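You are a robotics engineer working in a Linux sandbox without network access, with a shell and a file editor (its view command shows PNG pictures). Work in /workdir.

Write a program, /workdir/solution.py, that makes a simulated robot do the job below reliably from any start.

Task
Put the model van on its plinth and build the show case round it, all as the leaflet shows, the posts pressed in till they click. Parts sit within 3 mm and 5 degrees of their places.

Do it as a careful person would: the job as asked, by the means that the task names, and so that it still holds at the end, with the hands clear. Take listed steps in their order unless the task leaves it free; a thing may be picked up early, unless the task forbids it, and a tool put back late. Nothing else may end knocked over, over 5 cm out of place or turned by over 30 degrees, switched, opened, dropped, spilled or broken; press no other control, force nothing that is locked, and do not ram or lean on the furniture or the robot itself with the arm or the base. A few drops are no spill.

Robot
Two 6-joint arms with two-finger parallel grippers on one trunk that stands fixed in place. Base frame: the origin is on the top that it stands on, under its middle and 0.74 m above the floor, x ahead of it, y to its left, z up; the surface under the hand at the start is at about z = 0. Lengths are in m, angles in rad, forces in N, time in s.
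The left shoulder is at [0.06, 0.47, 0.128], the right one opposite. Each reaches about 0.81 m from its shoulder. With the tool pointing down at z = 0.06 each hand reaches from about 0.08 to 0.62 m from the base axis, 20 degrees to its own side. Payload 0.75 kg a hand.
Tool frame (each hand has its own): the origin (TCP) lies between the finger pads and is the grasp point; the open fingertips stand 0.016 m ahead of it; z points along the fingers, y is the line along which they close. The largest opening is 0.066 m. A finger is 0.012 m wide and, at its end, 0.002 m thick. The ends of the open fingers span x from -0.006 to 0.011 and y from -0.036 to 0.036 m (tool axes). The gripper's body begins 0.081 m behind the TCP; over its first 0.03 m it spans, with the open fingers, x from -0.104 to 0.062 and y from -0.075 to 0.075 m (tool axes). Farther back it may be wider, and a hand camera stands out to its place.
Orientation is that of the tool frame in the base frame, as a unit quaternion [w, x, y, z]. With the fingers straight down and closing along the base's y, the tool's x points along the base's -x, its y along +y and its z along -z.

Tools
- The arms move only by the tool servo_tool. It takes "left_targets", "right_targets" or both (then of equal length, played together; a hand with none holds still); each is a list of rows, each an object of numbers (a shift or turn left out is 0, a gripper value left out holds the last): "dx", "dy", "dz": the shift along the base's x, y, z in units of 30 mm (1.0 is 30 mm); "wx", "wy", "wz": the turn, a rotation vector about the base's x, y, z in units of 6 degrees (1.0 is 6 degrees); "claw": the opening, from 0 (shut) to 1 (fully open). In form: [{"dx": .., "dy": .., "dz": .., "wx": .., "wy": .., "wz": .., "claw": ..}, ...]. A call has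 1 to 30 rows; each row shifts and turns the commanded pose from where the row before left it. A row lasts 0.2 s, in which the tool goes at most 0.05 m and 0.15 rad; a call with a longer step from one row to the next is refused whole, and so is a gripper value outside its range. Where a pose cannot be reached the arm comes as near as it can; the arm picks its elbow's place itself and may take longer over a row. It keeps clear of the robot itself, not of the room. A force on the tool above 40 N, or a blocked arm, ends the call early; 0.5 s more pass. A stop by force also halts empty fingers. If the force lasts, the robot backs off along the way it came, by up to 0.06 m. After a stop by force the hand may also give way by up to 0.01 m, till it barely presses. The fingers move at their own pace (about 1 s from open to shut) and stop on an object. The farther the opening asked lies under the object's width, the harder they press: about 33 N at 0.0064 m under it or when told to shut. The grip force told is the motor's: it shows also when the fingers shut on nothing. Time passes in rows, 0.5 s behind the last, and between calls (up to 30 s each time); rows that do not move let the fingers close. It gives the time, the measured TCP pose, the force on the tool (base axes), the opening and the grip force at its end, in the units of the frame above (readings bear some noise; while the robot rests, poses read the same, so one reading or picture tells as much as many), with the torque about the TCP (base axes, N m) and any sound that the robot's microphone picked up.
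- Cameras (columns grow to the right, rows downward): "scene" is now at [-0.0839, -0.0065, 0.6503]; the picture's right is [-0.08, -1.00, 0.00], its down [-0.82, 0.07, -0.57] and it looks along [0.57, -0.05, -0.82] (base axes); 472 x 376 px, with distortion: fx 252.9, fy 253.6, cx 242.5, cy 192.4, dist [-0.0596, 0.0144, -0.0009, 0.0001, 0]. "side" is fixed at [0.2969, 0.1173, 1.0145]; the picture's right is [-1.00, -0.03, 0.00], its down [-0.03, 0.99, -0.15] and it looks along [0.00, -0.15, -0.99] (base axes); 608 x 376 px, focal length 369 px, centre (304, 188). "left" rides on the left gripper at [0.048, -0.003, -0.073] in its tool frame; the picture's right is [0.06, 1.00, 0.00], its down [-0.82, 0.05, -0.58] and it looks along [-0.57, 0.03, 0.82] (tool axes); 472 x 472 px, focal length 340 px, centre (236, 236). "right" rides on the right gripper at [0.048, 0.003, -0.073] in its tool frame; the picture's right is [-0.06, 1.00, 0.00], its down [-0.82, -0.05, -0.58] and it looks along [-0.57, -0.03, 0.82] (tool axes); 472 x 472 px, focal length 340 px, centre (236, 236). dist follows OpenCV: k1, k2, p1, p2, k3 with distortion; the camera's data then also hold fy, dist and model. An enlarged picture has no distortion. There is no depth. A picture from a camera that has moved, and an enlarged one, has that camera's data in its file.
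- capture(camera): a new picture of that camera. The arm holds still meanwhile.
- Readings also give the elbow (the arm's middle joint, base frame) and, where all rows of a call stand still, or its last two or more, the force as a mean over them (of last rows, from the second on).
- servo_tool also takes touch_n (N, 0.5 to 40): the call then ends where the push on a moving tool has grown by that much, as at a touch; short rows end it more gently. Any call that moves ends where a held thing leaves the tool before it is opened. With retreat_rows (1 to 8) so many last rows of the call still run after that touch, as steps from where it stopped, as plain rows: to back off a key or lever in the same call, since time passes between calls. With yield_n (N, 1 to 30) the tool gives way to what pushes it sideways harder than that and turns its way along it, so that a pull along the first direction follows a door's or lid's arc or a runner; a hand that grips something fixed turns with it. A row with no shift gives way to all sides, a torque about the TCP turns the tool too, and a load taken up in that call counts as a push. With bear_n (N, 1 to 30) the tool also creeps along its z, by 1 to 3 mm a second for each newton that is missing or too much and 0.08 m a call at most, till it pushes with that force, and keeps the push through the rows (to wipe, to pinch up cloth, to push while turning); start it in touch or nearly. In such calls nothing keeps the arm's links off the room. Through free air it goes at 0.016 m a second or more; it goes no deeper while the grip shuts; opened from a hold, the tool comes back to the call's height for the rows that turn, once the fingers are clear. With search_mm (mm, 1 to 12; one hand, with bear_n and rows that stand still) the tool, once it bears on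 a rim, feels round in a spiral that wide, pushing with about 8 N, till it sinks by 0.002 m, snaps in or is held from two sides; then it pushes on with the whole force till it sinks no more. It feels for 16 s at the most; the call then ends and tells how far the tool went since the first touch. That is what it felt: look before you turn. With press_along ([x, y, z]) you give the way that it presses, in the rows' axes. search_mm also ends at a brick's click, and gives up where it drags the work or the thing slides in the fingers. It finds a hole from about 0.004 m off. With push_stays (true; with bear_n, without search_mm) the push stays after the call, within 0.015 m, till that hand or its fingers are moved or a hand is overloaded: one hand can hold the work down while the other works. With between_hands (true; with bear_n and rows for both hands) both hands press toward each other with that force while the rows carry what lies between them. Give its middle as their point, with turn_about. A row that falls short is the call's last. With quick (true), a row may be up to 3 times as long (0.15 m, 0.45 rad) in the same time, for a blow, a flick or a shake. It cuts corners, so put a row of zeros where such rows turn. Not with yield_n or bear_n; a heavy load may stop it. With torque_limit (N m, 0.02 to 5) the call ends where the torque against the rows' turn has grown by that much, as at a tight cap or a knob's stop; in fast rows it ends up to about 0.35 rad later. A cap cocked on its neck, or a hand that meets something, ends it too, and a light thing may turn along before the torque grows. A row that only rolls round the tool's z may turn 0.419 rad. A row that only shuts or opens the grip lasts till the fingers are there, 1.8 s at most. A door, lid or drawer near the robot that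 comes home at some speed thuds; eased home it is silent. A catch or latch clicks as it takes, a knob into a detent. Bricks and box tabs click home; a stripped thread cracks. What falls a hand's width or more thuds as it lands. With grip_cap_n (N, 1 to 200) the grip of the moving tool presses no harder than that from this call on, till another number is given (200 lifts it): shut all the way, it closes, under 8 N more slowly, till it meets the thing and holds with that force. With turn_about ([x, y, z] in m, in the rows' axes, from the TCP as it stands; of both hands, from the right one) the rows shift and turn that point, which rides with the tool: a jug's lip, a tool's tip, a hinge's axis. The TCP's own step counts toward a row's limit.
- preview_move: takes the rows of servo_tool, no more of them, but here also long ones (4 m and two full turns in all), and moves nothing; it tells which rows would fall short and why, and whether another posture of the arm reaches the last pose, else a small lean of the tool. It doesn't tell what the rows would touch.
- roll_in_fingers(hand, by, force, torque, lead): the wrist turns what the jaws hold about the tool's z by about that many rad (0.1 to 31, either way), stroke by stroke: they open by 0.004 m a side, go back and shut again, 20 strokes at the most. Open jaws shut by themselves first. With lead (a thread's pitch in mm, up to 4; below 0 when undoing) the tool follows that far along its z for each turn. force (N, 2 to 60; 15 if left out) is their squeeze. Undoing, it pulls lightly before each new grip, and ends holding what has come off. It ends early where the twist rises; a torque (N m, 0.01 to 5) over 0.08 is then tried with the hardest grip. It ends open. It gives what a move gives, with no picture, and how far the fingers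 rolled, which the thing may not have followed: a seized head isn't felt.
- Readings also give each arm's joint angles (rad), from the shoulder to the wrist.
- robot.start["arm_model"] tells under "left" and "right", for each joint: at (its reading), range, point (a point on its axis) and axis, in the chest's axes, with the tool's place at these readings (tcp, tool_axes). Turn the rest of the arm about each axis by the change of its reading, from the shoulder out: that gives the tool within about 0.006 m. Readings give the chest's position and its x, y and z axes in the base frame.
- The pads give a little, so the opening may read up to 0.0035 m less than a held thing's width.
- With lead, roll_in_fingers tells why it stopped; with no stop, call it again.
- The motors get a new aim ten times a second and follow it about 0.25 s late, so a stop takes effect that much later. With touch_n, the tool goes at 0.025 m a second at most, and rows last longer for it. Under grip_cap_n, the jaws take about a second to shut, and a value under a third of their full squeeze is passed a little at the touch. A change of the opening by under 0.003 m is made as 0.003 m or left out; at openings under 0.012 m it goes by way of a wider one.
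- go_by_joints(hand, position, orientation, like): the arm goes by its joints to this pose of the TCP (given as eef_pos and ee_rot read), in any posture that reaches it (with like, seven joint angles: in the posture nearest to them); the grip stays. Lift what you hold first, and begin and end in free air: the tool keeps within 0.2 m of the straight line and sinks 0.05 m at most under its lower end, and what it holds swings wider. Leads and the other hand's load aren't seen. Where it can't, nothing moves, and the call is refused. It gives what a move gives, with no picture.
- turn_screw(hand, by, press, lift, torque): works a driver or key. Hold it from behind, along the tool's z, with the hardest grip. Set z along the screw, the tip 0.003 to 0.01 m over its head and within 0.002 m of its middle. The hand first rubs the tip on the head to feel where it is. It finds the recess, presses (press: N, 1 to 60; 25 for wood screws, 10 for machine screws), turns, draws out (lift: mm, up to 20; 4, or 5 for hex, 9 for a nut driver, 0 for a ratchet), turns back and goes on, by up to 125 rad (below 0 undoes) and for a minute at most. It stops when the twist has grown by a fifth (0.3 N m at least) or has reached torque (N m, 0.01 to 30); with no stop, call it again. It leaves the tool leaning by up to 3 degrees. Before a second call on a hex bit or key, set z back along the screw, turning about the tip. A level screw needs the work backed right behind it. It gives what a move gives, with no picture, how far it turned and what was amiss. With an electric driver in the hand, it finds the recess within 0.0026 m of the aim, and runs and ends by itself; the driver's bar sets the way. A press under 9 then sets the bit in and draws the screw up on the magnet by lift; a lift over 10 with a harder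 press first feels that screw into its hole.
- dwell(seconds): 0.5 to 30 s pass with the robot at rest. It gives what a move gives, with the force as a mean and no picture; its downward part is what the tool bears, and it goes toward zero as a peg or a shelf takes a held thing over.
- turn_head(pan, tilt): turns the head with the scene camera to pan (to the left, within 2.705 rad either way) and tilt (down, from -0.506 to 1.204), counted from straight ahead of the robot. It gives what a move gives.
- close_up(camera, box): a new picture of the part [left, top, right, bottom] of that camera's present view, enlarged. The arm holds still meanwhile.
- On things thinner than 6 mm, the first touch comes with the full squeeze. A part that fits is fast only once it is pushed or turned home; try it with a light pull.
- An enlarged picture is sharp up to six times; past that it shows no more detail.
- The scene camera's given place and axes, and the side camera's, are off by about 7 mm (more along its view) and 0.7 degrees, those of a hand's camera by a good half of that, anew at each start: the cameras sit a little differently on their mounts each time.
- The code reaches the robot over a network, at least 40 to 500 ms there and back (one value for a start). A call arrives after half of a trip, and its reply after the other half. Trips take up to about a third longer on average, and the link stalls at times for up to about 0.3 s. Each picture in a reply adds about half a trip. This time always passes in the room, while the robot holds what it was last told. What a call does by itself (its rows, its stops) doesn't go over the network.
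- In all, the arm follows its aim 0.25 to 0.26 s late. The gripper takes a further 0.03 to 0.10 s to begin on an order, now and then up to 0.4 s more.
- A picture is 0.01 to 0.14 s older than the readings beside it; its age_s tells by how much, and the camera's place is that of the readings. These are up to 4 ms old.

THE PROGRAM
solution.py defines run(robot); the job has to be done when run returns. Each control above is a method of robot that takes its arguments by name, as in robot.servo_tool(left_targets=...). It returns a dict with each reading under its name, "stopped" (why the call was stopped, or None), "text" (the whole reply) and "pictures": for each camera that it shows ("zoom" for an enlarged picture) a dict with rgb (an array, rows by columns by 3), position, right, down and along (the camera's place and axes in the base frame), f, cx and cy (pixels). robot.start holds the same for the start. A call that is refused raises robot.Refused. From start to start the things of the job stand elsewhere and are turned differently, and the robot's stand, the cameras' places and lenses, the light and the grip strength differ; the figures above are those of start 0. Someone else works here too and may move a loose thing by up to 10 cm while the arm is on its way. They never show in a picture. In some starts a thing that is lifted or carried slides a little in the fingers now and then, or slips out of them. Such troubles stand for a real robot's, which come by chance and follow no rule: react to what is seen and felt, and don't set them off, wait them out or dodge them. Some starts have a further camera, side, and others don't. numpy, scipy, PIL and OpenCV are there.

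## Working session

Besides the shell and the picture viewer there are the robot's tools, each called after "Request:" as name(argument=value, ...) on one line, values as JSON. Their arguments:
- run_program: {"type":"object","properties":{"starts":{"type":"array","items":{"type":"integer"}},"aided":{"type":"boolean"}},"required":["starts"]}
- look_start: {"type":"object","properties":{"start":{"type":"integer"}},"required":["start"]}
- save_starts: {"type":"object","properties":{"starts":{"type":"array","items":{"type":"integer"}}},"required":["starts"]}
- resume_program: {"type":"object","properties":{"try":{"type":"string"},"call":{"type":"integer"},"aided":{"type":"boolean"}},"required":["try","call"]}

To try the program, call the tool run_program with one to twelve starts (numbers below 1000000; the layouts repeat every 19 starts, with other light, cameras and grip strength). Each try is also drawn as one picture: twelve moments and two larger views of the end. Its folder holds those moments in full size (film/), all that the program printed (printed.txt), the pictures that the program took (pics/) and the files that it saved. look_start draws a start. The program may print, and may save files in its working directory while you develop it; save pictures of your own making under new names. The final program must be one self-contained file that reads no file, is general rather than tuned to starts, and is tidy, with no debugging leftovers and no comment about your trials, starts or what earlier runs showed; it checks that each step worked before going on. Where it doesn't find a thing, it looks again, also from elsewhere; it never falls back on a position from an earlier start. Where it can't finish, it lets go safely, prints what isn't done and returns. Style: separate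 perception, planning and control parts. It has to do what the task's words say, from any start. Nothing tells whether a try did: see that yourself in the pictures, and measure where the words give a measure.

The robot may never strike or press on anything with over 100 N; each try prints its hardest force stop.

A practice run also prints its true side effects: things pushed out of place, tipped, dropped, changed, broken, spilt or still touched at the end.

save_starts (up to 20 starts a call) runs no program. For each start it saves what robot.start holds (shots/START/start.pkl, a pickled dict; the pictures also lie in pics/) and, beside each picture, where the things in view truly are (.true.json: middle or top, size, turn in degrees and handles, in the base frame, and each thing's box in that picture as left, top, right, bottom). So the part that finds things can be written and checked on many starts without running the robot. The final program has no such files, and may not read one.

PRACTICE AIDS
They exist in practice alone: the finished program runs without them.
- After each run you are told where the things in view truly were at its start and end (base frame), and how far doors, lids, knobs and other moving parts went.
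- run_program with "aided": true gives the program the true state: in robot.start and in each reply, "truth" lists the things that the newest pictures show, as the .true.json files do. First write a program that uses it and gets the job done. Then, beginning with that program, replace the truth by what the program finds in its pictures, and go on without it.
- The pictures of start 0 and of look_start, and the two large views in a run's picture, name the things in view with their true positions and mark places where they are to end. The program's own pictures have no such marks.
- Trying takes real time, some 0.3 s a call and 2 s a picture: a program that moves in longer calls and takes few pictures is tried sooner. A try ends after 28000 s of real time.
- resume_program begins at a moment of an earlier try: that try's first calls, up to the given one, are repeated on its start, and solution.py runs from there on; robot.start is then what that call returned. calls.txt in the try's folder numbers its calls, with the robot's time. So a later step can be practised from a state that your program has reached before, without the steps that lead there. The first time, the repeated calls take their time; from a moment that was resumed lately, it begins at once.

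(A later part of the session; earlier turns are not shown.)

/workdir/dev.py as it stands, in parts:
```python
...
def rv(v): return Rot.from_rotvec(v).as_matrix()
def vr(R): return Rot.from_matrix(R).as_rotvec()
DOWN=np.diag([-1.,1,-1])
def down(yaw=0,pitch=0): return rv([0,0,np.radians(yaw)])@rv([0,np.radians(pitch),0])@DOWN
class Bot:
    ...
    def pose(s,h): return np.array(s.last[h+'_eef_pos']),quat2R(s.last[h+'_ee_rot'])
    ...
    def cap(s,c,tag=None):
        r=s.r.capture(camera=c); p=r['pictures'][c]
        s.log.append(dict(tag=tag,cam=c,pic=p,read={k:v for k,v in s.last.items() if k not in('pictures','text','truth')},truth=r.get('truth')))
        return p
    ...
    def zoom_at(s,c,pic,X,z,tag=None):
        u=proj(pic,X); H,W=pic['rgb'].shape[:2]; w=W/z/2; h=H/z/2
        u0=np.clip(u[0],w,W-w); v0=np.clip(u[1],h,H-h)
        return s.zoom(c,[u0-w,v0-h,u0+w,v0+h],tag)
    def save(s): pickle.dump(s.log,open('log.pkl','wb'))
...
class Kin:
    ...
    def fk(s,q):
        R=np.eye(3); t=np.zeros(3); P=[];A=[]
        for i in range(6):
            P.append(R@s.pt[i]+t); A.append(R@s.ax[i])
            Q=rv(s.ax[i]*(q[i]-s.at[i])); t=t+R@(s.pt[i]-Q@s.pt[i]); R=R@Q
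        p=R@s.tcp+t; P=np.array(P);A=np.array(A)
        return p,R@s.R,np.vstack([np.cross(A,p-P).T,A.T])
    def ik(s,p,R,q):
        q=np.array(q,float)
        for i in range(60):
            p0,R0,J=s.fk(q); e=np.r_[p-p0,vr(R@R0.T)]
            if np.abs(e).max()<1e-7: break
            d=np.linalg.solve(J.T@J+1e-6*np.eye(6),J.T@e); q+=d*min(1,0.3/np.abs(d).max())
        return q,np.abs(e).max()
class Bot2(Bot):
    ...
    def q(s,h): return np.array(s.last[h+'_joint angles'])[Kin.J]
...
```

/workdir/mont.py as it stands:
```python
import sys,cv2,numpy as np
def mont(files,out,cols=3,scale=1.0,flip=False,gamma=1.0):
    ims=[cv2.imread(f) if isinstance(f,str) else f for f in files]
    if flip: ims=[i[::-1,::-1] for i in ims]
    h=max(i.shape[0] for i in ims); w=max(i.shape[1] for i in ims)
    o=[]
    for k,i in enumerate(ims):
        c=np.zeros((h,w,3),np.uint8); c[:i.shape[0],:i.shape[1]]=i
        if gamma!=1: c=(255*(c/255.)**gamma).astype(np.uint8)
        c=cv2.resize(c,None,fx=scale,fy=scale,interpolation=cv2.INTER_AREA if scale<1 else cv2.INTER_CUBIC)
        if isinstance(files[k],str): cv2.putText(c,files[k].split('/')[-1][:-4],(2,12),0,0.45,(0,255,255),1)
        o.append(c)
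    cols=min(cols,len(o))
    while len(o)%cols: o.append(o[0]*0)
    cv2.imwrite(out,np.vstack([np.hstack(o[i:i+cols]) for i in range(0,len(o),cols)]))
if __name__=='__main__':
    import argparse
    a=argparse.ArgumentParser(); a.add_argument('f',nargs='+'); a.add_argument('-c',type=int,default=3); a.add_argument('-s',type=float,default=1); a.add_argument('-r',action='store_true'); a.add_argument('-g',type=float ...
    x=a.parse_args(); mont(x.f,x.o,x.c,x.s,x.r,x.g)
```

```bash
cd /workdir; cat runs/005_start0/printed.txt
```

```text
arr t 6.2 p [301.1  61.2 116. ] e [1.1 1.2 6. ] dq [ 12.7   1.4  18.  -22.7 -26.2   8.5] tau [-0.18 -2.1  -1.63 -0.17 -0.09  0.01] 
dw t 7.4 p [301.   61.3 115.6] e [1.  1.3 5.6] dq [ 12.6   1.6  16.3 -22.7 -24.7   8.5] tau [-0.02 -2.34 -1.8  -0.05 -0.1  -0.02] 
dw t 9.2 p [300.9  61.3 115.1] e [0.9 1.3 5.1] dq [ 12.4   1.4  14.9 -22.7 -23.1   8.4] tau [ 0.03 -1.74 -1.13 -0.05  0.11  0.02] 
dw t 11.9 p [300.5  61.5 114.6] e [0.5 1.5 4.6] dq [ 12.3  -0.4  16.  -23.7 -26.3   8.4] tau [-0.04 -1.66 -0.96 -0.04  0.19  0.  ] 
dw t 17.6 p [300.2  61.6 113.3] e [0.2 1.6 3.3] dq [ 12.1  -1.8  13.9 -24.2 -24.7   8.4] tau [ 0.17 -0.93 -0.05 -0.03  0.52 -0.04] 
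ax0 0.5 t 19.5 p [300.1  61.6 113.1] e [-0.4  1.6  3.1] dq [ 11.   -0.9  11.8 -24.2 -23.5   7.3] tau [-0.39 -0.92 -0.1  -0.22  0.44  0.02] 
ax0 0.5 t 21.1 p [300.1  61.6 112.8] e [-0.9  1.6  2.8] dq [ 10.1  -0.3   9.7 -24.2 -22.1   9.2] tau [-0.04 -0.77  0.32 -0.09  0.76  0.02] 
ax0 1 t 22.6 p [300.1  61.7 112.8] e [-1.9  1.7  2.8] dq [  8.4   1.8   6.3 -24.2 -20.8   7.5] tau [ 0.38  0.31  2.61  0.1   1.8  -0.  ] 
ax0 1 t 24.5 p [300.3  61.5 112.1] e [-2.7  1.5  2.1] dq [  6.9   0.8   5.6 -24.7 -21.    6.2] tau [ 0.15  1.05  3.92 -0.06  2.39 -0.02] 
ax0 1 t 26.4 p [301.4  62.1 111. ] e [-2.6  2.1  1. ] dq [  7.2  -0.2   3.4 -23.2 -20.3   6.1] tau [0.81 1.29 4.34 0.27 2.69 0.04] 
ax0 -0.5 t 28.3 p [301.5  61.9 111.1] e [-2.   1.9  1.1] dq [  8.   -1.8   6.3 -23.2 -21.6   6.9] tau [-0.07  0.01  1.38 -0.09  1.14  0.  ] 
ax0 -0.5 t 29.9 p [301.6  61.9 111.1] e [-1.4  1.9  1.1] dq [  9.1  -2.8   8.1 -23.2 -22.3   8. ] tau [ 0.03  0.11  1.32 -0.06  1.05 -0.02] 
ax0 -1 t 31.4 p [301.6  61.8 111. ] e [-0.4  1.8  1. ] dq [ 10.8  -5.   11.3 -23.2 -23.3   9.7] tau [ 0.21  0.03  0.62  0.07  0.4  -0.  ] 
ax0 -1 t 33.3 p [301.5  61.8 111. ] e [0.5 1.8 1. ] dq [ 13.2  -6.3  13.3 -25.2 -23.6  12.6] tau [-0.19 -0.56 -0.88 -0.15 -0.42 -0.04] 
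ax0 -1 t 35.3 p [301.1  61.7 110.8] e [1.1 1.7 0.8] dq [ 14.2  -7.8  15.  -25.2 -23.8  13.6] tau [-0.15 -0.61 -1.15 -0.11 -0.53 -0.04] 
ax0 -1 t 37.1 p [300.6  61.6 110.5] e [1.6 1.6 0.5] dq [ 15.   -9.1  16.3 -25.2 -23.6  14.4] tau [-0.51 -1.3  -2.77 -0.24 -1.41 -0.  ] 
ax1 0.5 t 39.0 p [300.4  61.7 110.3] e [1.4 1.2 0.3] dq [ 13.7 -11.9  20.  -23.7 -27.   12.7] tau [-0.28 -0.81 -2.29 -0.15 -1.26 -0.04] 
ax1 0.5 t 40.5 p [299.9  62.8 109.1] e [ 0.9  1.8 -0.9] dq [ 13.8 -12.8  17.3 -24.7 -27.4  13.1] tau [-0.23 -1.19 -3.32 -0.09 -1.88 -0.03] 
ax1 1 t 42.1 p [299.5  63.3 107.8] e [ 0.5  1.3 -2.2] dq [ 12.8 -15.9  17.9 -25.2 -26.8  12.3] tau [-0.2  -0.85 -3.33 -0.08 -2.06  0.01] 
ax1 1 t 44.0 p [298.8  63.9 106.4] e [-0.2  0.9 -3.6] dq [ 11.3 -18.3  16.9 -25.7 -25.3  11. ] tau [-0.02 -1.01 -3.95  0.03 -2.46 -0.  ] 
ax1 1 t 46.1 p [298.5  64.3 105.9] e [-0.5  0.3 -4.1] dq [ 10.1 -20.   17.9 -25.8 -24.6   9.9] tau [ 0.4  -0.77 -3.87  0.21 -2.54  0.03] 
ax1 -0.5 t 48.0 p [298.5  64.9 105.8] e [-0.5  1.4 -4.2] dq [ 11.3 -16.8  12.3 -25.7 -22.3  11.1] tau [-0.02 -0.43 -3.68  0.   -2.58  0.01] 
ax1 -0.5 t 49.6 p [298.5  64.9 105.8] e [-0.5  1.9 -4.2] dq [ 11.8 -15.3   9.9 -25.7 -21.4  11.7] tau [ 0.   -0.44 -3.01  0.04 -1.99 -0.01] 
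ax1 -1 t 51.1 p [298.5  65.  106. ] e [-0.5  3.  -4. ] dq [ 13.  -11.8   5.  -25.7 -19.9  12.8] tau [-0.42  1.07  1.54 -0.23  0.49 -0.03] 
ax1 -1 t 53.0 p [298.5  64.4 106.5] e [-0.5  3.4 -3.5] dq [ 13.4 -10.2   4.1 -25.7 -20.7  13.2] tau [-0.32  1.71  2.94 -0.14  1.34  0.  ] 
ax1 -1 t 54.9 p [299.3  63.5 108.5] e [ 0.3  3.5 -1.5] dq [ 14.4  -5.7   3.7 -24.3 -19.   13.7] tau [-0.16  1.63  3.59 -0.14  1.84 -0.03] 
ax1 -1 t 56.9 p [299.3  63.2 108.8] e [ 0.3  4.2 -1.2] dq [ 15.1  -3.3   0.9 -24.3 -18.5  14.4] tau [-0.46  1.46  2.84 -0.26  1.38 -0.01] 
ax2 0.5 t 58.7 p [299.   62.9 108.8] e [ 0.   3.9 -1.7] dq [ 14.2  -4.1   0.4 -24.3 -17.2  13.5] tau [-0.32  1.25  3.21 -0.2   1.74 -0.03] 
ax2 0.5 t 60.3 p [298.9  62.8 109.6] e [-0.1  3.8 -1.4] dq [ 14.1  -5.3   3.5 -24.7 -21.   13.5] tau [-0.13  1.02  2.41 -0.09  1.33 -0.01] 
ax2 1 t 61.8 p [298.8  62.7 110. ] e [-0.2  3.7 -2. ] dq [ 13.9  -5.9   2.3 -24.7 -19.3  13.1] tau [-0.08  1.48  3.54 -0.05  1.92  0.02] 
ax2 1 t 63.7 p [298.7  62.8 110.2] e [-0.3  3.8 -2.8] dq [ 13.8  -6.   -0.2 -24.7 -16.6  13.1] tau [-0.2   1.65  3.23 -0.18  1.56 -0.02] 
ax2 1 t 65.6 p [298.6  62.9 110.5] e [-0.4  3.9 -3.5] dq [ 13.9  -7.4  -0.4 -25.2 -17.   13.2] tau [-0.13  1.08  2.12 -0.08  0.97 -0.01] 
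ax2 -0.5 t 67.5 p [298.9  61.9 111.6] e [-0.1  2.9 -1.9] dq [ 13.   -7.    4.6 -24.3 -18.4  12. ] tau [-0.18  0.35  0.9  -0.1   0.52 -0.03] 
ax2 -0.5 t 69.0 p [298.9  61.8 111.7] e [-0.1  2.8 -1.3] dq [ 12.9  -6.9   6.4 -24.3 -20.3  11.9] tau [ 0.03  0.45  0.89 -0.    0.48 -0.  ] 
ax2 -1 t 70.6 p [298.9  61.7 111.8] e [-0.1  2.7 -0.2] dq [ 12.8  -6.4   9.3 -24.3 -23.8  11.8] tau [-0.08  0.34  1.05 -0.06  0.77 -0.02] 
ax2 -1 t 72.5 p [299.   61.4 111.8] e [0.  2.4 0.8] dq [ 13.2  -5.   10.5 -25.7 -23.9  12.6] tau [-0.21 -0.26  0.23 -0.14  0.48 -0.05] 
ax2 -1 t 74.5 p [299.3  60.9 111.7] e [0.3 1.9 1.7] dq [ 13.   -5.   13.6 -25.2 -25.1  12.3] tau [ 0.06 -0.94 -0.66  0.01  0.12 -0.01] 
ax2 -1 t 76.4 p [299.5  60.5 111.4] e [0.5 1.5 2.4] dq [ 12.7  -4.6  15.4 -24.8 -25.3  12. ] tau [-0.13 -1.06 -1.25 -0.06 -0.32  0.01] 
```

```bash
cd /workdir; cat >> dev.py <<'E'
    def qfine(s,h):
        k=s.k[h]; q=s.q(h); p,R=s.pose(h); p0,R0,J=k.fk(q)
        W=np.r_[[1/0.05e-3]*3,[1/0.8e-3]*3]; e=np.r_[p-p0,vr(R@R0.T)]
        A=np.vstack([J*W[:,None],np.eye(6)/0.3e-3]); return q+np.linalg.lstsq(A,np.r_[e*W,np.zeros(6)],rcond=None)[0]
    def path(s,h,poses,claw=None,**kw):
        rows=[]; p0,R0=s.cmd[h]
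        for p,R in poses:
            rows.append(dict(zip(('dx','dy','dz','wx','wy','wz'),map(float,np.r_[(p-p0)/0.03,vr(R@R0.T)/np.radians(6)])))); p0,R0=p,R
        if claw is not None: rows[0]['claw']=claw
        s.cmd[h]=(p0,R0); return s.rows(h,rows,**kw)
E
cat > solution.py <<'E'
import sys; sys.path.insert(0,'/workdir')
from dev import *
def run(robot):
    b=Bot2(robot); h='left'; np.set_printoptions(suppress=True,linewidth=200)
    for a in b.cmd: b.cmd[a]=(b.cmd[a][0],DOWN)
    b.go('right',[0.28,-0.35,0.24],down())
    P=np.array([0.30,0.06,0.11]); k=b.k[h]
    b.go(h,P,down(-90),hold=5)
    q0,_=k.ik(P,down(-90),b.q(h)); print(q0)
    L=[]
    def go(dq,n=2):
        b.path(h,[k.fk(q0+dq)[:2]]*n); q=b.qfine(h)
        L.append(dict(t=b.last['t'],dq=dq,q=q-q0,F=b.last[h+'_wrist_force'],T=b.last[h+'_torque'],p=b.pose(h)[0]))
        print(b.last['t'],np.round(dq*1e3,1),np.round((q-q0)*1e3,1),np.round(b.pose(h)[0]-k.fk(b.q(h))[0],4),b.last[h+'_wrist_force'],b.last[h+'_torque'])
    go(np.zeros(6))
    seq=[3,6,9,12,15,18,15,12,9,6,3,0,-3,-6,-9,-12,-15,-18,-12,-6,0]
    for mask in ([1,1,0,0,0,1],[0,0,1,1,0,0],[0,0,0,0,1,0]):
        for v in seq: go(np.array(mask)*v*1e-3)
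    pickle.dump((q0,L),open('L.pkl','wb'))
E
```

```text
(no output)
```

Request:
run_program(starts=[0])

```text
start 0: the program ran to its end; ended at 81 s after 66 calls; force stops 0; side effects: none; picture: runs/006_start0/film.png
truly, at the start (base frame, m): model van middle [0.468, -0.079, 0.032], turned 128.0 degrees; long pane middle [0.368, -0.256, 0.04], turned -90.0 degrees; short pane middle [0.28, -0.198, 0.04], turned -90.0 degrees; long pane middle [0.453, -0.256, 0.04], turned -90.0 degrees; short pane middle [0.28, -0.32, 0.04], turned -90.0 degrees; case lid middle [0.217, 0.186, 0.023], turned -5.0 degrees; corner post middle [0.428, 0.291, 0.045], turned -90.0 degrees; corner post middle [0.428, 0.241, 0.045], turned -90.0 degrees; corner post middle [0.428, 0.191, 0.045], turned -90.0 degrees; corner post middle [0.428, 0.141, 0.045], turned -90.0 degrees; model plinth middle [0.338, -0.02, 0.018], turned -90.0 degrees; case board middle [0.358, -0.02, 0.011], turned -90.0 degrees; case leaflet middle [0.633, -0.02, 0.133], turned -90.0 degrees
truly, at the end (base frame, m): model van middle [0.468, -0.079, 0.032], turned 128.0 degrees; long pane middle [0.368, -0.256, 0.04], turned -90.0 degrees; short pane middle [0.28, -0.198, 0.04], turned -90.0 degrees; long pane middle [0.453, -0.256, 0.04], turned -90.0 degrees; short pane middle [0.28, -0.32, 0.04], turned -90.0 degrees; case lid middle [0.217, 0.186, 0.023], turned -5.0 degrees; corner post middle [0.428, 0.291, 0.045], turned -90.0 degrees; corner post middle [0.428, 0.241, 0.045], turned -90.0 degrees; corner post middle [0.428, 0.191, 0.045], turned -90.0 degrees; corner post middle [0.428, 0.141, 0.045], turned -90.0 degrees; model plinth middle [0.338, -0.02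, 0.018], turned -90.0 degrees; case board middle [0.358, -0.02, 0.011], turned -90.0 degrees; case leaflet middle [0.633, -0.02, 0.133], turned -90.0 degrees; orange t-shirt middle [0.531, -0.502, 0.044], its own corners (two of the hem, then the upper outer ends) [[0.523, -0.408, 0.003], [0.549, -0.512, 0.002], [0.402, -0.421, 0.012], [0.59, -0.433, 0.001]], the middle of its top edge [0.499, -0.612, 0.005], 12% lying open; polishing cloth middle [0.315, 0.507, 0.019], its own corners [[0.46, 0.467, 0.001], [0.338, 0.456, 0.001], [0.221, 0.608, 0.018], [0.314, 0.469, 0.042]], 23% lying open
 0. 0. 0. 9. 0.] [ -2.7   9.5 -12.    2.5  28.1  -8.7] [-0.0003 -0.      0.0004] [3.4, -5.1, 0.6] [-0.04, -0.05, -0.03]
61.1 [ 0.  0.  0.  0. 12.  0.] [ -2.4   9.6 -11.9   2.6  28.3  -8.7] [-0.0005 -0.      0.0003] [3.9, -6.2, 1.9] [0.06, -0.07, -0.06]
62.2 [ 0.  0.  0.  0. 15.  0.] [ -2.7   9.7 -12.7   2.4  34.5  -8.7] [-0.0001 -0.0003  0.0004] [2.6, -5.5, 1.2] [-0.06, -0.08, 0.01]
63.4 [ 0.  0.  0.  0. 18.  0.] [ -2.5   9.3 -11.4   2.6  33.2  -8.7] [-0.0004 -0.0002  0.0006] [4.1, -6.1, 1.1] [0.09, -0.08, -0.02]
64.5 [ 0.  0.  0.  0. 15.  0.] [ -2.4   8.8 -10.7   2.6  33.   -8.7] [-0.0005 -0.0001 -0.0004] [3.4, -6.3, 1.8] [0.08, -0.1, -0.01]
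65.7 [ 0.  0.  0.  0. 12.  0.] [ -2.4   8.9 -10.7   2.7  34.9  -8.7] [-0.0005 -0.0001 -0.0004] [-2.7, 3.7, -2.9] [-0.19, -0.22, -0.01]
66.8 [0. 0. 0. 0. 9. 0.] [ -2.4   9.4 -12.3   2.7  38.1  -8.7] [-0.0003 -0.0005 -0.0005] [-6.9, 9.5, -2.9] [-0.18, -0.2, -0.01]
68.0 [0. 0. 0. 0. 6. 0.] [ -2.1   9.1 -12.4   2.8  29.2  -8.7] [-0.0004 -0.0005 -0.0004] [2.0, -3.1, 0.9] [0.14, 0.08, 0.0]
69.1 [0. 0. 0. 0. 3. 0.] [ -2.1   9.3 -12.3   2.8  29.1  -8.7] [-0.0004 -0.0005 -0.0005] [2.0, -2.1, 1.0] [0.14, 0.02, -0.02]
70.2 [0. 0. 0. 0. 0. 0.] [ -2.1   9.3 -12.3   2.8  29.1  -8.7] [-0.0004 -0.0005 -0.0005] [-4.5, 7.8, -1.2] [-0.13, -0.1, -0.01]
71.4 [ 0.  0.  0.  0. -3.  0.] [ -2.3   9.5 -13.2   2.7  20.4  -8.7] [-0.0002 -0.0006  0.0007] [3.7, -6.1, 1.9] [0.24, 0.13, 0.0]
72.5 [ 0.  0.  0.  0. -6.  0.] [ -2.4   9.  -12.5   2.6  20.2  -8.7] [-0.0003 -0.0005 -0.0002] [1.6, -2.6, 1.2] [0.14, 0.07, -0.03]
73.7 [ 0.  0.  0.  0. -9.  0.] [ -2.4   9.  -12.5   2.6  20.2  -8.7] [-0.0003 -0.0005 -0.0002] [-4.0, 7.3, -2.0] [-0.08, -0.06, 0.0]
74.8 [  0.   0.   0.   0. -12.   0.] [ -2.6   9.2 -12.4   2.7  11.   -8.7] [-0.0004 -0.0002  0.0006] [1.9, -3.0, 2.2] [0.14, 0.09, -0.01]
76.0 [  0.   0.   0.   0. -15.   0.] [ -2.6   8.9 -11.9   2.7  10.6  -8.7] [-0.0004 -0.0001 -0.0004] [1.3, -2.5, 0.9] [0.17, 0.07, -0.01]
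77.2 [  0.   0.   0.   0. -18.   0.] [ -2.6   8.7 -11.8   2.5  11.9  -8.7] [-0.0004 -0.     -0.0003] [-6.9, 10.5, -3.8] [-0.23, -0.16, 0.0]
78.3 [  0.   0.   0.   0. -12.   0.] [ -2.5   8.7 -12.1   2.6  11.7  -8.7] [-0.0004 -0.0002 -0.0002] [1.5, -2.2, 0.5] [0.09, 0.01, 0.0]
79.5 [ 0.  0.  0.  0. -6.  0.] [ -2.6   8.6 -12.    3.4  11.8  -8.7] [-0.0003 -0.0001 -0.0002] [0.9, -3.2, 0.8] [-0.06, -0.17, 0.01]
80.6 [0. 0. 0. 0. 0. 0.] [ -2.    9.4 -12.4   2.8  21.9  -8.7] [-0.0005 -0.0006 -0.0005] [1.5, 1.0, -0.8] [-0.23, -0.05, -0.01]
```

```bash
cd /workdir; python3 - <<'E'
import pickle,numpy as np
q0,L=pickle.load(open('runs/006_start0/L.pkl','rb'))
print(q0)
for l in L[:44]: print('%5.1f %4.0f |'%(l['t'],l['dq'].sum()/max(1,(l['dq']!=0).sum())*1e3),' '.join('%5.1f'%(v*1e3) for v in l['q']),'|',' '.join('%5.1f'%v for v in l['F']))
E
```

```text
[ 1.04118044e+00  4.41688925e-01  1.34416614e+00 -3.27183524e-04
  1.35629888e+00 -5.30286942e-01]
  8.1    0 |  -3.5   0.0 -19.3   5.4  29.7  -5.7 |   1.3  -1.1   4.8
  9.3    3 |  -2.7   0.0 -16.6   5.4  25.5  -5.6 |   1.1  -0.7   4.9
 10.5    6 |   1.2   1.7 -12.3   5.5  20.6  -5.7 |   1.8  -2.8   5.1
 11.6    9 |   4.4  10.4 -12.7   5.6  27.1  -1.8 |  -4.7   8.6  -1.3
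 12.8   12 |   7.6  10.1 -12.5   5.3  25.6   1.2 |  -0.2   0.2   3.8
 13.9   15 |   9.6  11.1 -12.9   5.3  22.8   3.2 |   0.2   0.1   3.7
 15.1   18 |  11.9  18.6  -9.2   5.7  26.1   6.1 |  -6.4  11.8  -2.7
 16.2   15 |  11.3  18.4  -9.0   3.4  25.3   6.1 |  -1.1   2.7   0.3
 17.4   12 |  11.5  18.5  -9.0   3.5  26.3   6.1 |  -3.6   6.7  -2.6
 18.5    9 |   9.9  19.0 -10.3   3.5  21.5   3.3 |   2.4  -3.0   0.7
 19.7    6 |   7.0  18.5  -9.5   3.2  20.8  -0.5 |   0.2  -0.3  -3.4
 20.9    3 |   3.6  18.6 -10.4   3.4  25.7  -1.8 |  -1.8   3.1  -2.2
 22.0    0 |   0.4  17.9 -10.8   3.3  27.6  -5.7 |  -1.2   1.4  -4.1
 23.2   -3 |  -4.6  17.3 -10.7   7.1  26.1 -12.6 |   4.3  -7.0  -1.8
 24.5   -6 |  -8.5  16.9 -11.4   7.1  25.9 -15.7 |   2.1  -4.2  -3.7
 25.6   -9 |  -9.3  15.9 -11.4   7.8  22.2 -15.8 |   8.3 -13.5  -0.7
 26.8  -12 | -13.0  14.8 -11.5   7.5  22.7 -19.8 |   2.6  -4.9  -5.4
 27.9  -15 | -16.0  13.6 -12.1   7.3  25.2 -22.8 |   6.1  -9.4  -2.7
 29.1  -18 | -19.1  12.0 -12.1   6.9  25.9 -26.6 |   2.9  -5.5  -4.5
 30.2  -12 | -18.6  11.2 -12.3   7.1  21.2 -24.8 |   8.1 -12.7  -0.5
 31.3   -6 | -12.9  11.0 -12.1   7.3  20.4 -19.8 |   6.0  -8.9   0.5
 32.5    0 |  -4.2  11.0 -11.8   5.3  20.6 -10.7 |   5.6  -8.0   2.1
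 33.6    3 |  -4.0  10.6 -11.1   5.6  20.5 -10.7 |   1.0  -1.0  -0.8
 34.8    6 |  -3.7  10.1  -5.5   5.6  18.6 -10.7 |   2.4  -4.2   0.3
 35.9    9 |  -2.8  10.1  -5.3   5.6  18.7 -10.6 |   3.2  -6.4   0.3
 37.0   12 |  -3.1  10.6  -3.2  14.7  21.4 -10.5 |   4.2  -8.1   1.6
 38.2   15 |  -3.1   9.9   1.9  16.5  20.8 -10.6 |   4.1  -6.4   1.5
 39.3   18 |  -2.7  10.5   8.4  17.7  18.4 -10.5 |   3.5  -5.6   1.3
 40.5   15 |  -2.6  10.4   8.6  17.8  20.4 -10.5 |  -1.0   0.6  -2.4
 41.6   12 |  -2.7  10.2   6.7  17.6  25.7 -10.5 |  -0.5   0.1  -1.6
 42.8    9 |  -3.4  10.5   4.6  14.1  22.5 -10.9 |  -1.2   2.9  -1.8
 43.9    6 |  -3.2  10.2   1.4  14.1  22.6 -10.9 |  -5.4   8.9  -3.7
 45.1    3 |  -3.0   9.9  -1.9  14.1  25.0 -10.8 |  -6.0   9.3  -4.0
 46.3    0 |  -2.9  10.0  -7.3   3.4  25.7  -8.8 |  -4.3   5.9  -3.0
 47.4   -3 |  -2.9   9.7 -11.3   3.5  25.8  -8.8 |  -5.0   9.6  -4.3
 48.5   -6 |  -3.0   9.9 -12.4   3.4  24.7  -8.8 |  -1.7   2.5  -1.1
 49.7   -9 |  -3.2   9.4 -16.4  -4.8  24.9  -5.6 |  -5.1   9.4  -3.0
 50.8  -12 |  -3.4   9.6 -21.2  -4.9  28.0  -5.7 |  -4.7   9.2  -2.9
 52.0  -15 |  -3.5   9.6 -21.4  -4.8  25.8  -5.7 |  -1.8   3.2  -1.6
 53.1  -18 |  -3.4  10.2 -22.6  -8.8  23.2 -10.6 |  -2.4   6.1  -2.1
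 54.3  -12 |  -3.2  10.4 -25.4  -8.7  29.5  -8.7 |  -6.6  10.0  -3.9
 55.4   -6 |  -2.8  10.0 -23.0  -6.7  25.9  -8.9 |   0.9  -1.7   0.0
 56.5    0 |  -2.3  10.0 -16.5   0.7  24.6  -8.6 |   4.7  -6.9   2.7
 57.7    3 |  -2.3  10.1 -16.2   0.7  24.8  -8.6 |   4.1  -7.3   2.4
```

```bash
cd /workdir; cat > solution.py <<'E'
import sys; sys.path.insert(0,'/workdir')
from dev import *
def run(robot):
    b=Bot2(robot); h='left'; np.set_printoptions(suppress=True,linewidth=200)
    for a in b.cmd: b.cmd[a]=(b.cmd[a][0],DOWN)
    f=open('o.txt','w')
    def out(tag):
        p,R=b.pose(h); r=b.last
        print(tag,r['t'],np.round((p-P0)*1e3,1),np.round(vr(R@down(-90).T)*1e3),np.round((b.q(h)-q0)*1e3),r[h+'_wrist_force'],r[h+'_torque'],file=f)
    b.go('right',[0.28,-0.35,0.24],down())
    P0=np.array([0.30,0.06,0.11]); k=b.k[h]; P=P0.copy()
    b.go(h,P,down(-90),hold=0)
    q0,_=k.ik(P,down(-90),b.q(h)); q0=np.round(q0,3); out('arr')
    for i in range(8): b.last=robot.dwell(seconds=0.5); out('dw')
    for i in range(8): b.rows(h,[{'dx':0}]); out('z1')
    for i in range(3): b.rows(h,[{'dx':0}]*10); out('z10')
    for i in range(6):
        b.path(h,[(P+[0,0,0.01],down(-90))]*2+[(P,down(-90))]*2); out('up')
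    for i in range(6):
        b.path(h,[(P+[0.01,0,0.0],down(-90))]*2+[(P,down(-90))]*2); out('x+')
    for i in range(10):
        P=P+[0,0,-0.002]; b.path(h,[(P,down(-90))]*2); out('dn2')
    for i in range(3): b.last=robot.dwell(seconds=10); out('dw10')
    print(robot.preview_move(left_targets=[{'dx':20}])['text'],file=f)
E
```

```text
(no output)
```

Request:
run_program(starts=[0])

```text
start 0: the program ran to its end; ended at 94 s after 47 calls; force stops 0; side effects: none; picture: runs/007_start0/film.png
truly, at the start (base frame, m): model van middle [0.468, -0.079, 0.032], turned 128.0 degrees; long pane middle [0.368, -0.256, 0.04], turned -90.0 degrees; short pane middle [0.28, -0.198, 0.04], turned -90.0 degrees; long pane middle [0.453, -0.256, 0.04], turned -90.0 degrees; short pane middle [0.28, -0.32, 0.04], turned -90.0 degrees; case lid middle [0.217, 0.186, 0.023], turned -5.0 degrees; corner post middle [0.428, 0.291, 0.045], turned -90.0 degrees; corner post middle [0.428, 0.241, 0.045], turned -90.0 degrees; corner post middle [0.428, 0.191, 0.045], turned -90.0 degrees; corner post middle [0.428, 0.141, 0.045], turned -90.0 degrees; model plinth middle [0.338, -0.02, 0.018], turned -90.0 degrees; case board middle [0.358, -0.02, 0.011], turned -90.0 degrees; case leaflet middle [0.633, -0.02, 0.133], turned -90.0 degrees
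truly, at the end (base frame, m): model van middle [0.468, -0.079, 0.032], turned 128.0 degrees; long pane middle [0.368, -0.256, 0.04], turned -90.0 degrees; short pane middle [0.28, -0.198, 0.04], turned -90.0 degrees; long pane middle [0.453, -0.256, 0.04], turned -90.0 degrees; short pane middle [0.28, -0.32, 0.04], turned -90.0 degrees; case lid middle [0.217, 0.186, 0.023], turned -5.0 degrees; corner post middle [0.428, 0.291, 0.045], turned -90.0 degrees; corner post middle [0.428, 0.241, 0.045], turned -90.0 degrees; corner post middle [0.428, 0.191, 0.045], turned -90.0 degrees; corner post middle [0.428, 0.141, 0.045], turned -90.0 degrees; model plinth middle [0.338, -0.02, 0.018], turned -90.0 degrees; case board middle [0.358, -0.02, 0.011], turned -90.0 degrees; case leaflet middle [0.633, -0.02, 0.133], turned -90.0 degrees; orange t-shirt middle [0.531, -0.502, 0.044], its own corners (two of the hem, then the upper outer ends) [[0.523, -0.408, 0.003], [0.549, -0.512, 0.002], [0.402, -0.421, 0.012], [0.59, -0.433, 0.001]], the middle of its top edge [0.499, -0.612, 0.005], 12% lying open; polishing cloth middle [0.315, 0.507, 0.019], its own corners [[0.46, 0.467, 0.001], [0.338, 0.456, 0.001], [0.221, 0.608, 0.018], [0.314, 0.469, 0.042]], 23% lying open
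```

```bash
cd /workdir; cat runs/007_start0/o.txt
```

```text
arr 6.0 [0.3 1.  6.4] [ 6.  8. -1.] [ -3.  -2. -19.   5.  30.  -6.] [1.1, -1.4, 4.8] [0.27, 0.02, 0.0]
dw 7.2 [0.2 1.1 6. ] [ 6.  8. -1.] [ -3.   0. -19.   5.  30.  -6.] [0.4, -1.0, 3.9] [0.29, 0.03, 0.02]
dw 8.4 [0.1 1.1 5.5] [ 6. 11. -1.] [ -3.   0. -18.   5.  30.  -6.] [-0.2, 0.9, 3.5] [0.24, 0.07, 0.0]
dw 9.7 [0.  1.1 5.2] [ 7. 10. -1.] [ -3.   0. -18.   5.  30.  -6.] [0.0, 0.2, 4.1] [0.2, 0.04, 0.01]
dw 10.9 [-0.1  1.2  5. ] [ 7. 10. -1.] [ -3.   0. -18.   5.  30.  -6.] [0.0, 0.1, 3.0] [0.19, 0.04, 0.0]
dw 12.1 [-0.1  1.3  4.8] [ 7. 10. -1.] [ -3.   0. -18.   5.  28.  -6.] [-0.6, 0.4, 3.4] [0.22, 0.02, 0.06]
dw 13.4 [-0.2  1.3  4.5] [ 7. 13. -1.] [ -3.   1. -16.   5.  28.  -6.] [-0.3, 0.3, 2.7] [0.18, 0.01, 0.0]
dw 14.6 [-0.3  1.4  4.6] [ 8. 11. -1.] [ -3.   1. -16.   5.  28.  -6.] [-0.7, 1.3, 1.7] [0.18, 0.05, 0.01]
dw 15.8 [-0.4  1.4  4.4] [ 8. 11. -1.] [ -3.   1. -16.   5.  28.  -6.] [-0.7, 1.7, 2.2] [0.18, 0.02, -0.03]
z1 16.8 [-0.4  1.4  4.2] [ 8. 11. -1.] [ -3.   1. -16.   5.  28.  -6.] [-1.1, 1.3, 2.5] [0.15, -0.03, -0.04]
z1 17.8 [-0.5  1.5  3.7] [ 8. 11. -1.] [ -3.   1. -16.   5.  28.  -6.] [-0.6, 1.9, 1.9] [0.16, 0.0, 0.01]
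z1 18.7 [-0.5  1.5  3.6] [ 8. 11. -1.] [ -3.   1. -16.   5.  28.  -6.] [-0.7, 0.9, 2.7] [0.11, -0.01, 0.0]
z1 19.7 [-0.5  1.5  3.5] [ 8. 11. -1.] [ -3.   1. -16.   5.  28.  -6.] [-0.2, 1.5, 2.1] [0.14, 0.0, 0.01]
z1 20.6 [-0.6  1.5  3.3] [10. 13. -3.] [ -3.   1. -16.   5.  28.  -6.] [-1.6, 1.8, 3.0] [0.14, -0.01, 0.01]
z1 21.6 [-0.6  1.5  3.2] [11. 14. -3.] [ -3.   3. -14.   5.  28.  -6.] [-0.4, 2.4, 1.6] [0.1, 0.0, -0.02]
z1 22.5 [-0.5  1.5  3.2] [11. 14. -3.] [ -3.   3. -14.   5.  28.  -6.] [-1.4, 1.0, 1.2] [0.13, 0.0, 0.03]
z1 23.5 [-0.5  1.6  3.1] [11. 14. -3.] [ -3.   3. -14.   7.  28.  -6.] [-1.9, 2.4, 1.9] [0.11, -0.01, 0.02]
z10 26.2 [-0.6  1.6  2.8] [11. 14. -3.] [ -3.   3. -14.   7.  28.  -6.] [-0.9, 2.3, 1.9] [0.09, -0.04, -0.01]
z10 29.0 [-0.7  1.5  2.4] [11. 14. -3.] [ -3.   3. -14.   7.  28.  -6.] [-0.9, 2.4, 1.7] [0.07, -0.03, -0.05]
z10 31.7 [-0.7  1.5  2.2] [11. 14. -3.] [ -3.   3. -14.   7.  28.  -6.] [-0.9, 1.1, 1.1] [0.1, 0.04, -0.02]
up 33.3 [-0.5  1.1  3.1] [ 8. 14. -3.] [ -3.   5. -18.   7.  28.  -8.] [3.1, -4.8, 2.1] [0.21, 0.09, -0.02]
up 34.8 [-0.5  1.1  3.3] [11. 14. -3.] [ -3.   5. -18.   7.  30.  -8.] [3.0, -5.4, 4.0] [0.23, 0.07, 0.02]
up 36.3 [-0.6  1.2  3. ] [11. 14. -3.] [ -3.   5. -18.   7.  30.  -8.] [3.5, -5.4, 4.0] [0.27, 0.12, -0.02]
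up 37.9 [-0.7  1.4  2.7] [11. 14. -3.] [ -3.   5. -16.   7.  28.  -8.] [2.9, -4.1, 3.8] [0.25, 0.06, 0.01]
up 39.4 [-0.4  0.3  4.2] [ 8. 11. -3.] [ -3.   5. -21.   7.  32.  -8.] [1.4, -4.0, 4.3] [0.26, 0.08, -0.03]
up 40.9 [-0.4  0.3  3.8] [ 8. 11. -3.] [ -3.   5. -19.   7.  30.  -8.] [1.7, -5.1, 2.5] [0.28, 0.07, 0.01]
x+ 42.5 [ 0.9  0.9 -2.7] [18. 18. -6.] [ -4.  19. -21.   7.  28. -13.] [7.6, -11.1, 2.6] [0.21, 0.1, -0.06]
x+ 44.0 [ 1.   1.  -2.5] [20. 20. -6.] [ -6.  19. -21.   7.  30. -13.] [6.7, -10.3, 2.3] [0.22, 0.11, -0.04]
x+ 45.7 [ 1.   1.4 -3.2] [21. 21. -6.] [ -6.  19. -19.   7.  28. -13.] [6.8, -11.2, 2.7] [0.25, 0.14, -0.01]
x+ 47.2 [ 0.3  0.9 -2.6] [20. 20. -6.] [ -4.  19. -21.   7.  30. -11.] [6.3, -12.0, 1.4] [0.22, 0.11, 0.01]
x+ 48.8 [ 0.4  1.4 -3. ] [21. 21. -6.] [ -4.  19. -19.   7.  30. -13.] [7.0, -12.3, 1.1] [0.23, 0.11, 0.02]
x+ 50.3 [ 0.5  1.8 -3.4] [21. 21. -6.] [ -6.  19. -18.   7.  30. -13.] [7.4, -13.4, 1.3] [0.25, 0.11, -0.03]
dn2 51.5 [ 0.3  1.7 -4.7] [20. 20. -6.] [ -6.  19. -14.   7.  23. -11.] [6.7, -10.3, 2.3] [0.21, 0.12, -0.06]
dn2 52.6 [ 0.3  1.6 -5.8] [17. 20. -6.] [ -4.  17.  -9.   7.  16. -11.] [6.4, -10.0, 3.2] [0.22, 0.13, -0.03]
dn2 53.7 [ 0.2  1.6 -7.4] [17. 20. -6.] [ -4.  17.  -4.   7.  11. -11.] [5.0, -9.0, 2.1] [0.25, 0.09, -0.01]
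dn2 54.9 [ 0.3  1.7 -8.6] [16. 18. -3.] [ -4.  17.   0.   7.   4. -11.] [5.6, -7.9, 2.0] [0.22, 0.1, -0.03]
dn2 56.0 [ 0.3  1.6 -9.9] [14. 17. -3.] [ -4.  17.   5.   7.  -2. -11.] [4.8, -7.8, 3.0] [0.21, 0.12, -0.04]
dn2 57.1 [  0.    1.9 -11.1] [14. 17. -3.] [ -4.  17.  10.   7.  -7. -11.] [5.5, -6.6, 2.1] [0.24, 0.11, 0.01]
dn2 58.3 [  0.4   1.1 -11.4] [11. 14. -3.] [ -4.  17.  10.   7. -10. -11.] [3.8, -5.6, 3.9] [0.21, 0.12, -0.05]
dn2 59.4 [  0.4   1.  -12.8] [ 8. 14. -3.] [ -4.  17.  16.   7. -17. -11.] [2.9, -4.5, 3.5] [0.21, 0.12, 0.0]
dn2 60.6 [  0.5   1.2 -14.2] [ 7. 13. -3.] [ -4.  19.  19.   7. -23. -11.] [3.0, -3.0, 4.0] [0.27, 0.12, -0.01]
dn2 61.7 [  0.2   1.3 -16.4] [ 7. 13. -3.] [ -4.  19.  26.   7. -31. -11.] [3.0, -3.9, 4.4] [0.18, 0.19, 0.02]
dw10 72.4 [  0.    1.7 -17.6] [11. 14. -6.] [ -4.  21.  28.   5. -31. -11.] [-1.8, 2.9, 0.6] [-0.12, 0.02, 0.02]
dw10 83.1 [ -0.3   1.9 -18.3] [11. 14. -6.] [ -4.  22.  28.   5. -31. -11.] [0.2, 0.0, 1.1] [-0.01, 0.04, 0.01]
dw10 93.9 [ -0.4   2.  -18.9] [14. 14. -6.] [ -4.  22.  28.   5. -31. -11.] [-0.3, 0.5, -0.5] [0.0, 0.05, -0.01]
left hand would fall short: row 1 (row 1: the arm is stretched; short by 0.427 m and 0.0 rad; no clear posture reaches the last pose from here)
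```

```bash
cd /workdir; cat > solution.py <<'E'
import sys; sys.path.insert(0,'/workdir')
from dev import *
def tool(yaw,tilt): # tilt>0: fingers lean away from the camera side
    return rv([0,0,np.radians(yaw)])@rv([0,-np.radians(tilt),0])@DOWN
def run(robot):
    b=Bot2(robot)
    for a in b.cmd: b.cmd[a]=(b.cmd[a][0],DOWN)
    b.go('left',[0.28,0.33,0.2],down()); b.go('right',[0.25,-0.35,0.22],down())
    robot.turn_head(pan=0,tilt=0.98)
    p=b.cap('scene','sc')
    for X,z in (([0.338,-0.02,0.028],6),([0.338,-0.02,0.028],3),([0.40,0.2,0.04],3),([0.35,-0.25,0.04],3),([0.468,-0.079,0.03],6),([0.217,0.186,0.02],4)):
        b.zoom_at('scene',p,X,z,'sc')
    for h,s in(('left',1),('right',-1)):
        b.go(h,[0.12,0.16*s,0.2],down(0))
        b.go(h,[0.12,0.16*s,0.10],down(0))
        for c in (1,0.7,0.4,0.2,0,1):
            b.go(h,b.cmd[h][0],claw=c,hold=4); b.cap(h,'fing')
        b.go(h,[0.12,0.16*s,0.2],down(0))
        V=[([0.30,0.02,0.14],0,0),([0.30,0.03,0.14],-90,0),([0.34,0.0,0.16],-90,30),([0.3,0.0,0.17],-45,20),([0.36,0.2,0.15],0,0),([0.33,0.2,0.15],0,25),([0.42,0.12,0.14],90,0),([0.36,0.14,0.14],180,0),([0.3,0.15,0.15],90,0),([0.2,0.15,0.15],0,0),([0.24,0.2,0.13],-90,0),([0.42,0.0,0.15],-90,30),([0.4,-0.02,0.15],-45,35)]
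        if h=='right': V=[([0.30,-0.06,0.14],0,0),([0.30,-0.07,0.14],90,0),([0.34,-0.04,0.16],90,30),([0.3,-0.04,0.17],45,20),([0.42,-0.079,0.12],0,0),([0.45,-0.11,0.12],90,10),([0.44,-0.1,0.11],128,0),([0.45,-0.1,0.11],38,0),([0.43,-0.1,0.12],-52,0),([0.33,-0.256,0.14],0,0),([0.25,-0.256,0.14],0,0),([0.36,-0.3,0.14],90,0),([0.33,-0.24,0.14],-90,0),([0.40,-0.256,0.15],-60,0)]
        for P,y,t in V:
            R=tool(y,t); p0,R0=b.cmd[h]
            b.go(h,P,R,hold=2); b.cap(h,'view')
        b.go(h,[0.25,0.33*s,0.2],down())
    b.go('left',[0.25,0.1,0.13],down(-90),claw=0.2)
    p=b.cap('scene','grip'); b.zoom_at('scene',p,[0.25,0.1,0.2],2.5,'grip')
    b.go('right',[0.27,-0.14,0.12],tool(90,55)); b.cap('right','grip')
    b.go('left',[0.25,0.1,0.13],down(0)); b.cap('right','grip')
    b.go('left',[0.25,0.1,0.13],down(-179)); b.cap('right','grip')
    b.go('left',[0.25,0.1,0.13],down(-90)); b.cap('right','grip')
    b.save()
E
```

```text
(no output)
```

Request:
run_program(starts=[0])

```text
start 0: the program ran to its end; ended at 174 s after 107 calls; force stops 0; side effects: none; picture: runs/008_start0/film.png
truly, at the start (base frame, m): model van middle [0.468, -0.079, 0.032], turned 128.0 degrees; long pane middle [0.368, -0.256, 0.04], turned -90.0 degrees; short pane middle [0.28, -0.198, 0.04], turned -90.0 degrees; long pane middle [0.453, -0.256, 0.04], turned -90.0 degrees; short pane middle [0.28, -0.32, 0.04], turned -90.0 degrees; case lid middle [0.217, 0.186, 0.023], turned -5.0 degrees; corner post middle [0.428, 0.291, 0.045], turned -90.0 degrees; corner post middle [0.428, 0.241, 0.045], turned -90.0 degrees; corner post middle [0.428, 0.191, 0.045], turned -90.0 degrees; corner post middle [0.428, 0.141, 0.045], turned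 -90.0 degrees; model plinth middle [0.338, -0.02, 0.018], turned -90.0 degrees; case board middle [0.358, -0.02, 0.011], turned -90.0 degrees; case leaflet middle [0.633, -0.02, 0.133], turned -90.0 degrees
truly, at the end (base frame, m): model van middle [0.468, -0.079, 0.032], turned 128.0 degrees; long pane middle [0.368, -0.256, 0.04], turned -90.0 degrees; short pane middle [0.28, -0.198, 0.04], turned -90.0 degrees; long pane middle [0.453, -0.256, 0.04], turned -90.0 degrees; short pane middle [0.28, -0.32, 0.04], turned -90.0 degrees; case lid middle [0.217, 0.186, 0.023], turned -5.0 degrees; corner post middle [0.428, 0.291, 0.045], turned -90.0 degrees; corner post middle [0.428, 0.241, 0.045], turned -90.0 degrees; corner post middle [0.428, 0.191, 0.045], turned -90.0 degrees; corner post middle [0.428, 0.141, 0.045], turned -90.0 degrees; model plinth middle [0.338, -0.02, 0.018], turned -90.0 degrees; case board middle [0.358, -0.02, 0.011], turned -90.0 degrees; case leaflet middle [0.633, -0.02, 0.133], turned -90.0 degrees; polishing cloth middle [0.315, 0.507, 0.019], its own corners [[0.46, 0.467, 0.001], [0.338, 0.456, 0.001], [0.221, 0.608, 0.018], [0.314, 0.469, 0.042]], 23% lying open; orange t-shirt middle [0.531, -0.502, 0.044], its own corners (two of the hem, then the upper outer ends) [[0.523, -0.408, 0.003], [0.549, -0.512, 0.002], [0.402, -0.421, 0.012], [0.59, -0.433, 0.001]], the middle of its top edge [0.499, -0.612, 0.005], 12% lying open
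```

```bash
cd /workdir; python3 - <<'E'
import pickle,cv2
from mont import mont
L=pickle.load(open('runs/008_start0/log.pkl','rb'))
print([(i,l['tag'],l['cam'][0]) for i,l in enumerate(L)])
mont([l['pic']['rgb'][:,:,::-1] for l in L if l['tag']=='grip'][1:]+[l['pic']['rgb'][:,:,::-1] for l in L if l['tag']=='fing'][0:5:2],'pics/m.png',4,1,gamma=0.6)
E
```

```text
[(0, 'sc', 's'), (1, 'sc', 's'), (2, 'sc', 's'), (3, 'sc', 's'), (4, 'sc', 's'), (5, 'sc', 's'), (6, 'sc', 's'), (7, 'fing', 'l'), (8, 'fing', 'l'), (9, 'fing', 'l'), (10, 'fing', 'l'), (11, 'fing', 'l'), (12, 'fing', 'l'), (13, 'view', 'l'), (14, 'view', 'l'), (15, 'view', 'l'), (16, 'view', 'l'), (17, 'view', 'l'), (18, 'view', 'l'), (19, 'view', 'l'), (20, 'view', 'l'), (21, 'view', 'l'), (22, 'view', 'l'), (23, 'view', 'l'), (24, 'view', 'l'), (25, 'view', 'l'), (26, 'fing', 'r'), (27, 'fing', 'r'), (28, 'fing', 'r'), (29, 'fing', 'r'), (30, 'fing', 'r'), (31, 'fing', 'r'), (32, 'view', 'r'), (33, 'view', 'r'), (34, 'view', 'r'), (35, 'view', 'r'), (36, 'view', 'r'), (37, 'view', 'r'), (38, 'view', 'r'), (39, 'view', 'r'), (40, 'view', 'r'), (41, 'view', 'r'), (42, 'view', 'r'), (43, 'view', 'r'), (44, 'view', 'r'), (45, 'view', 'r'), (46, 'grip', 's'), (47, 'grip', 's'), (48, 'grip', 'r'), (49, 'grip', 'r'), (50, 'grip', 'r'), (51, 'grip', 'r')]
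```

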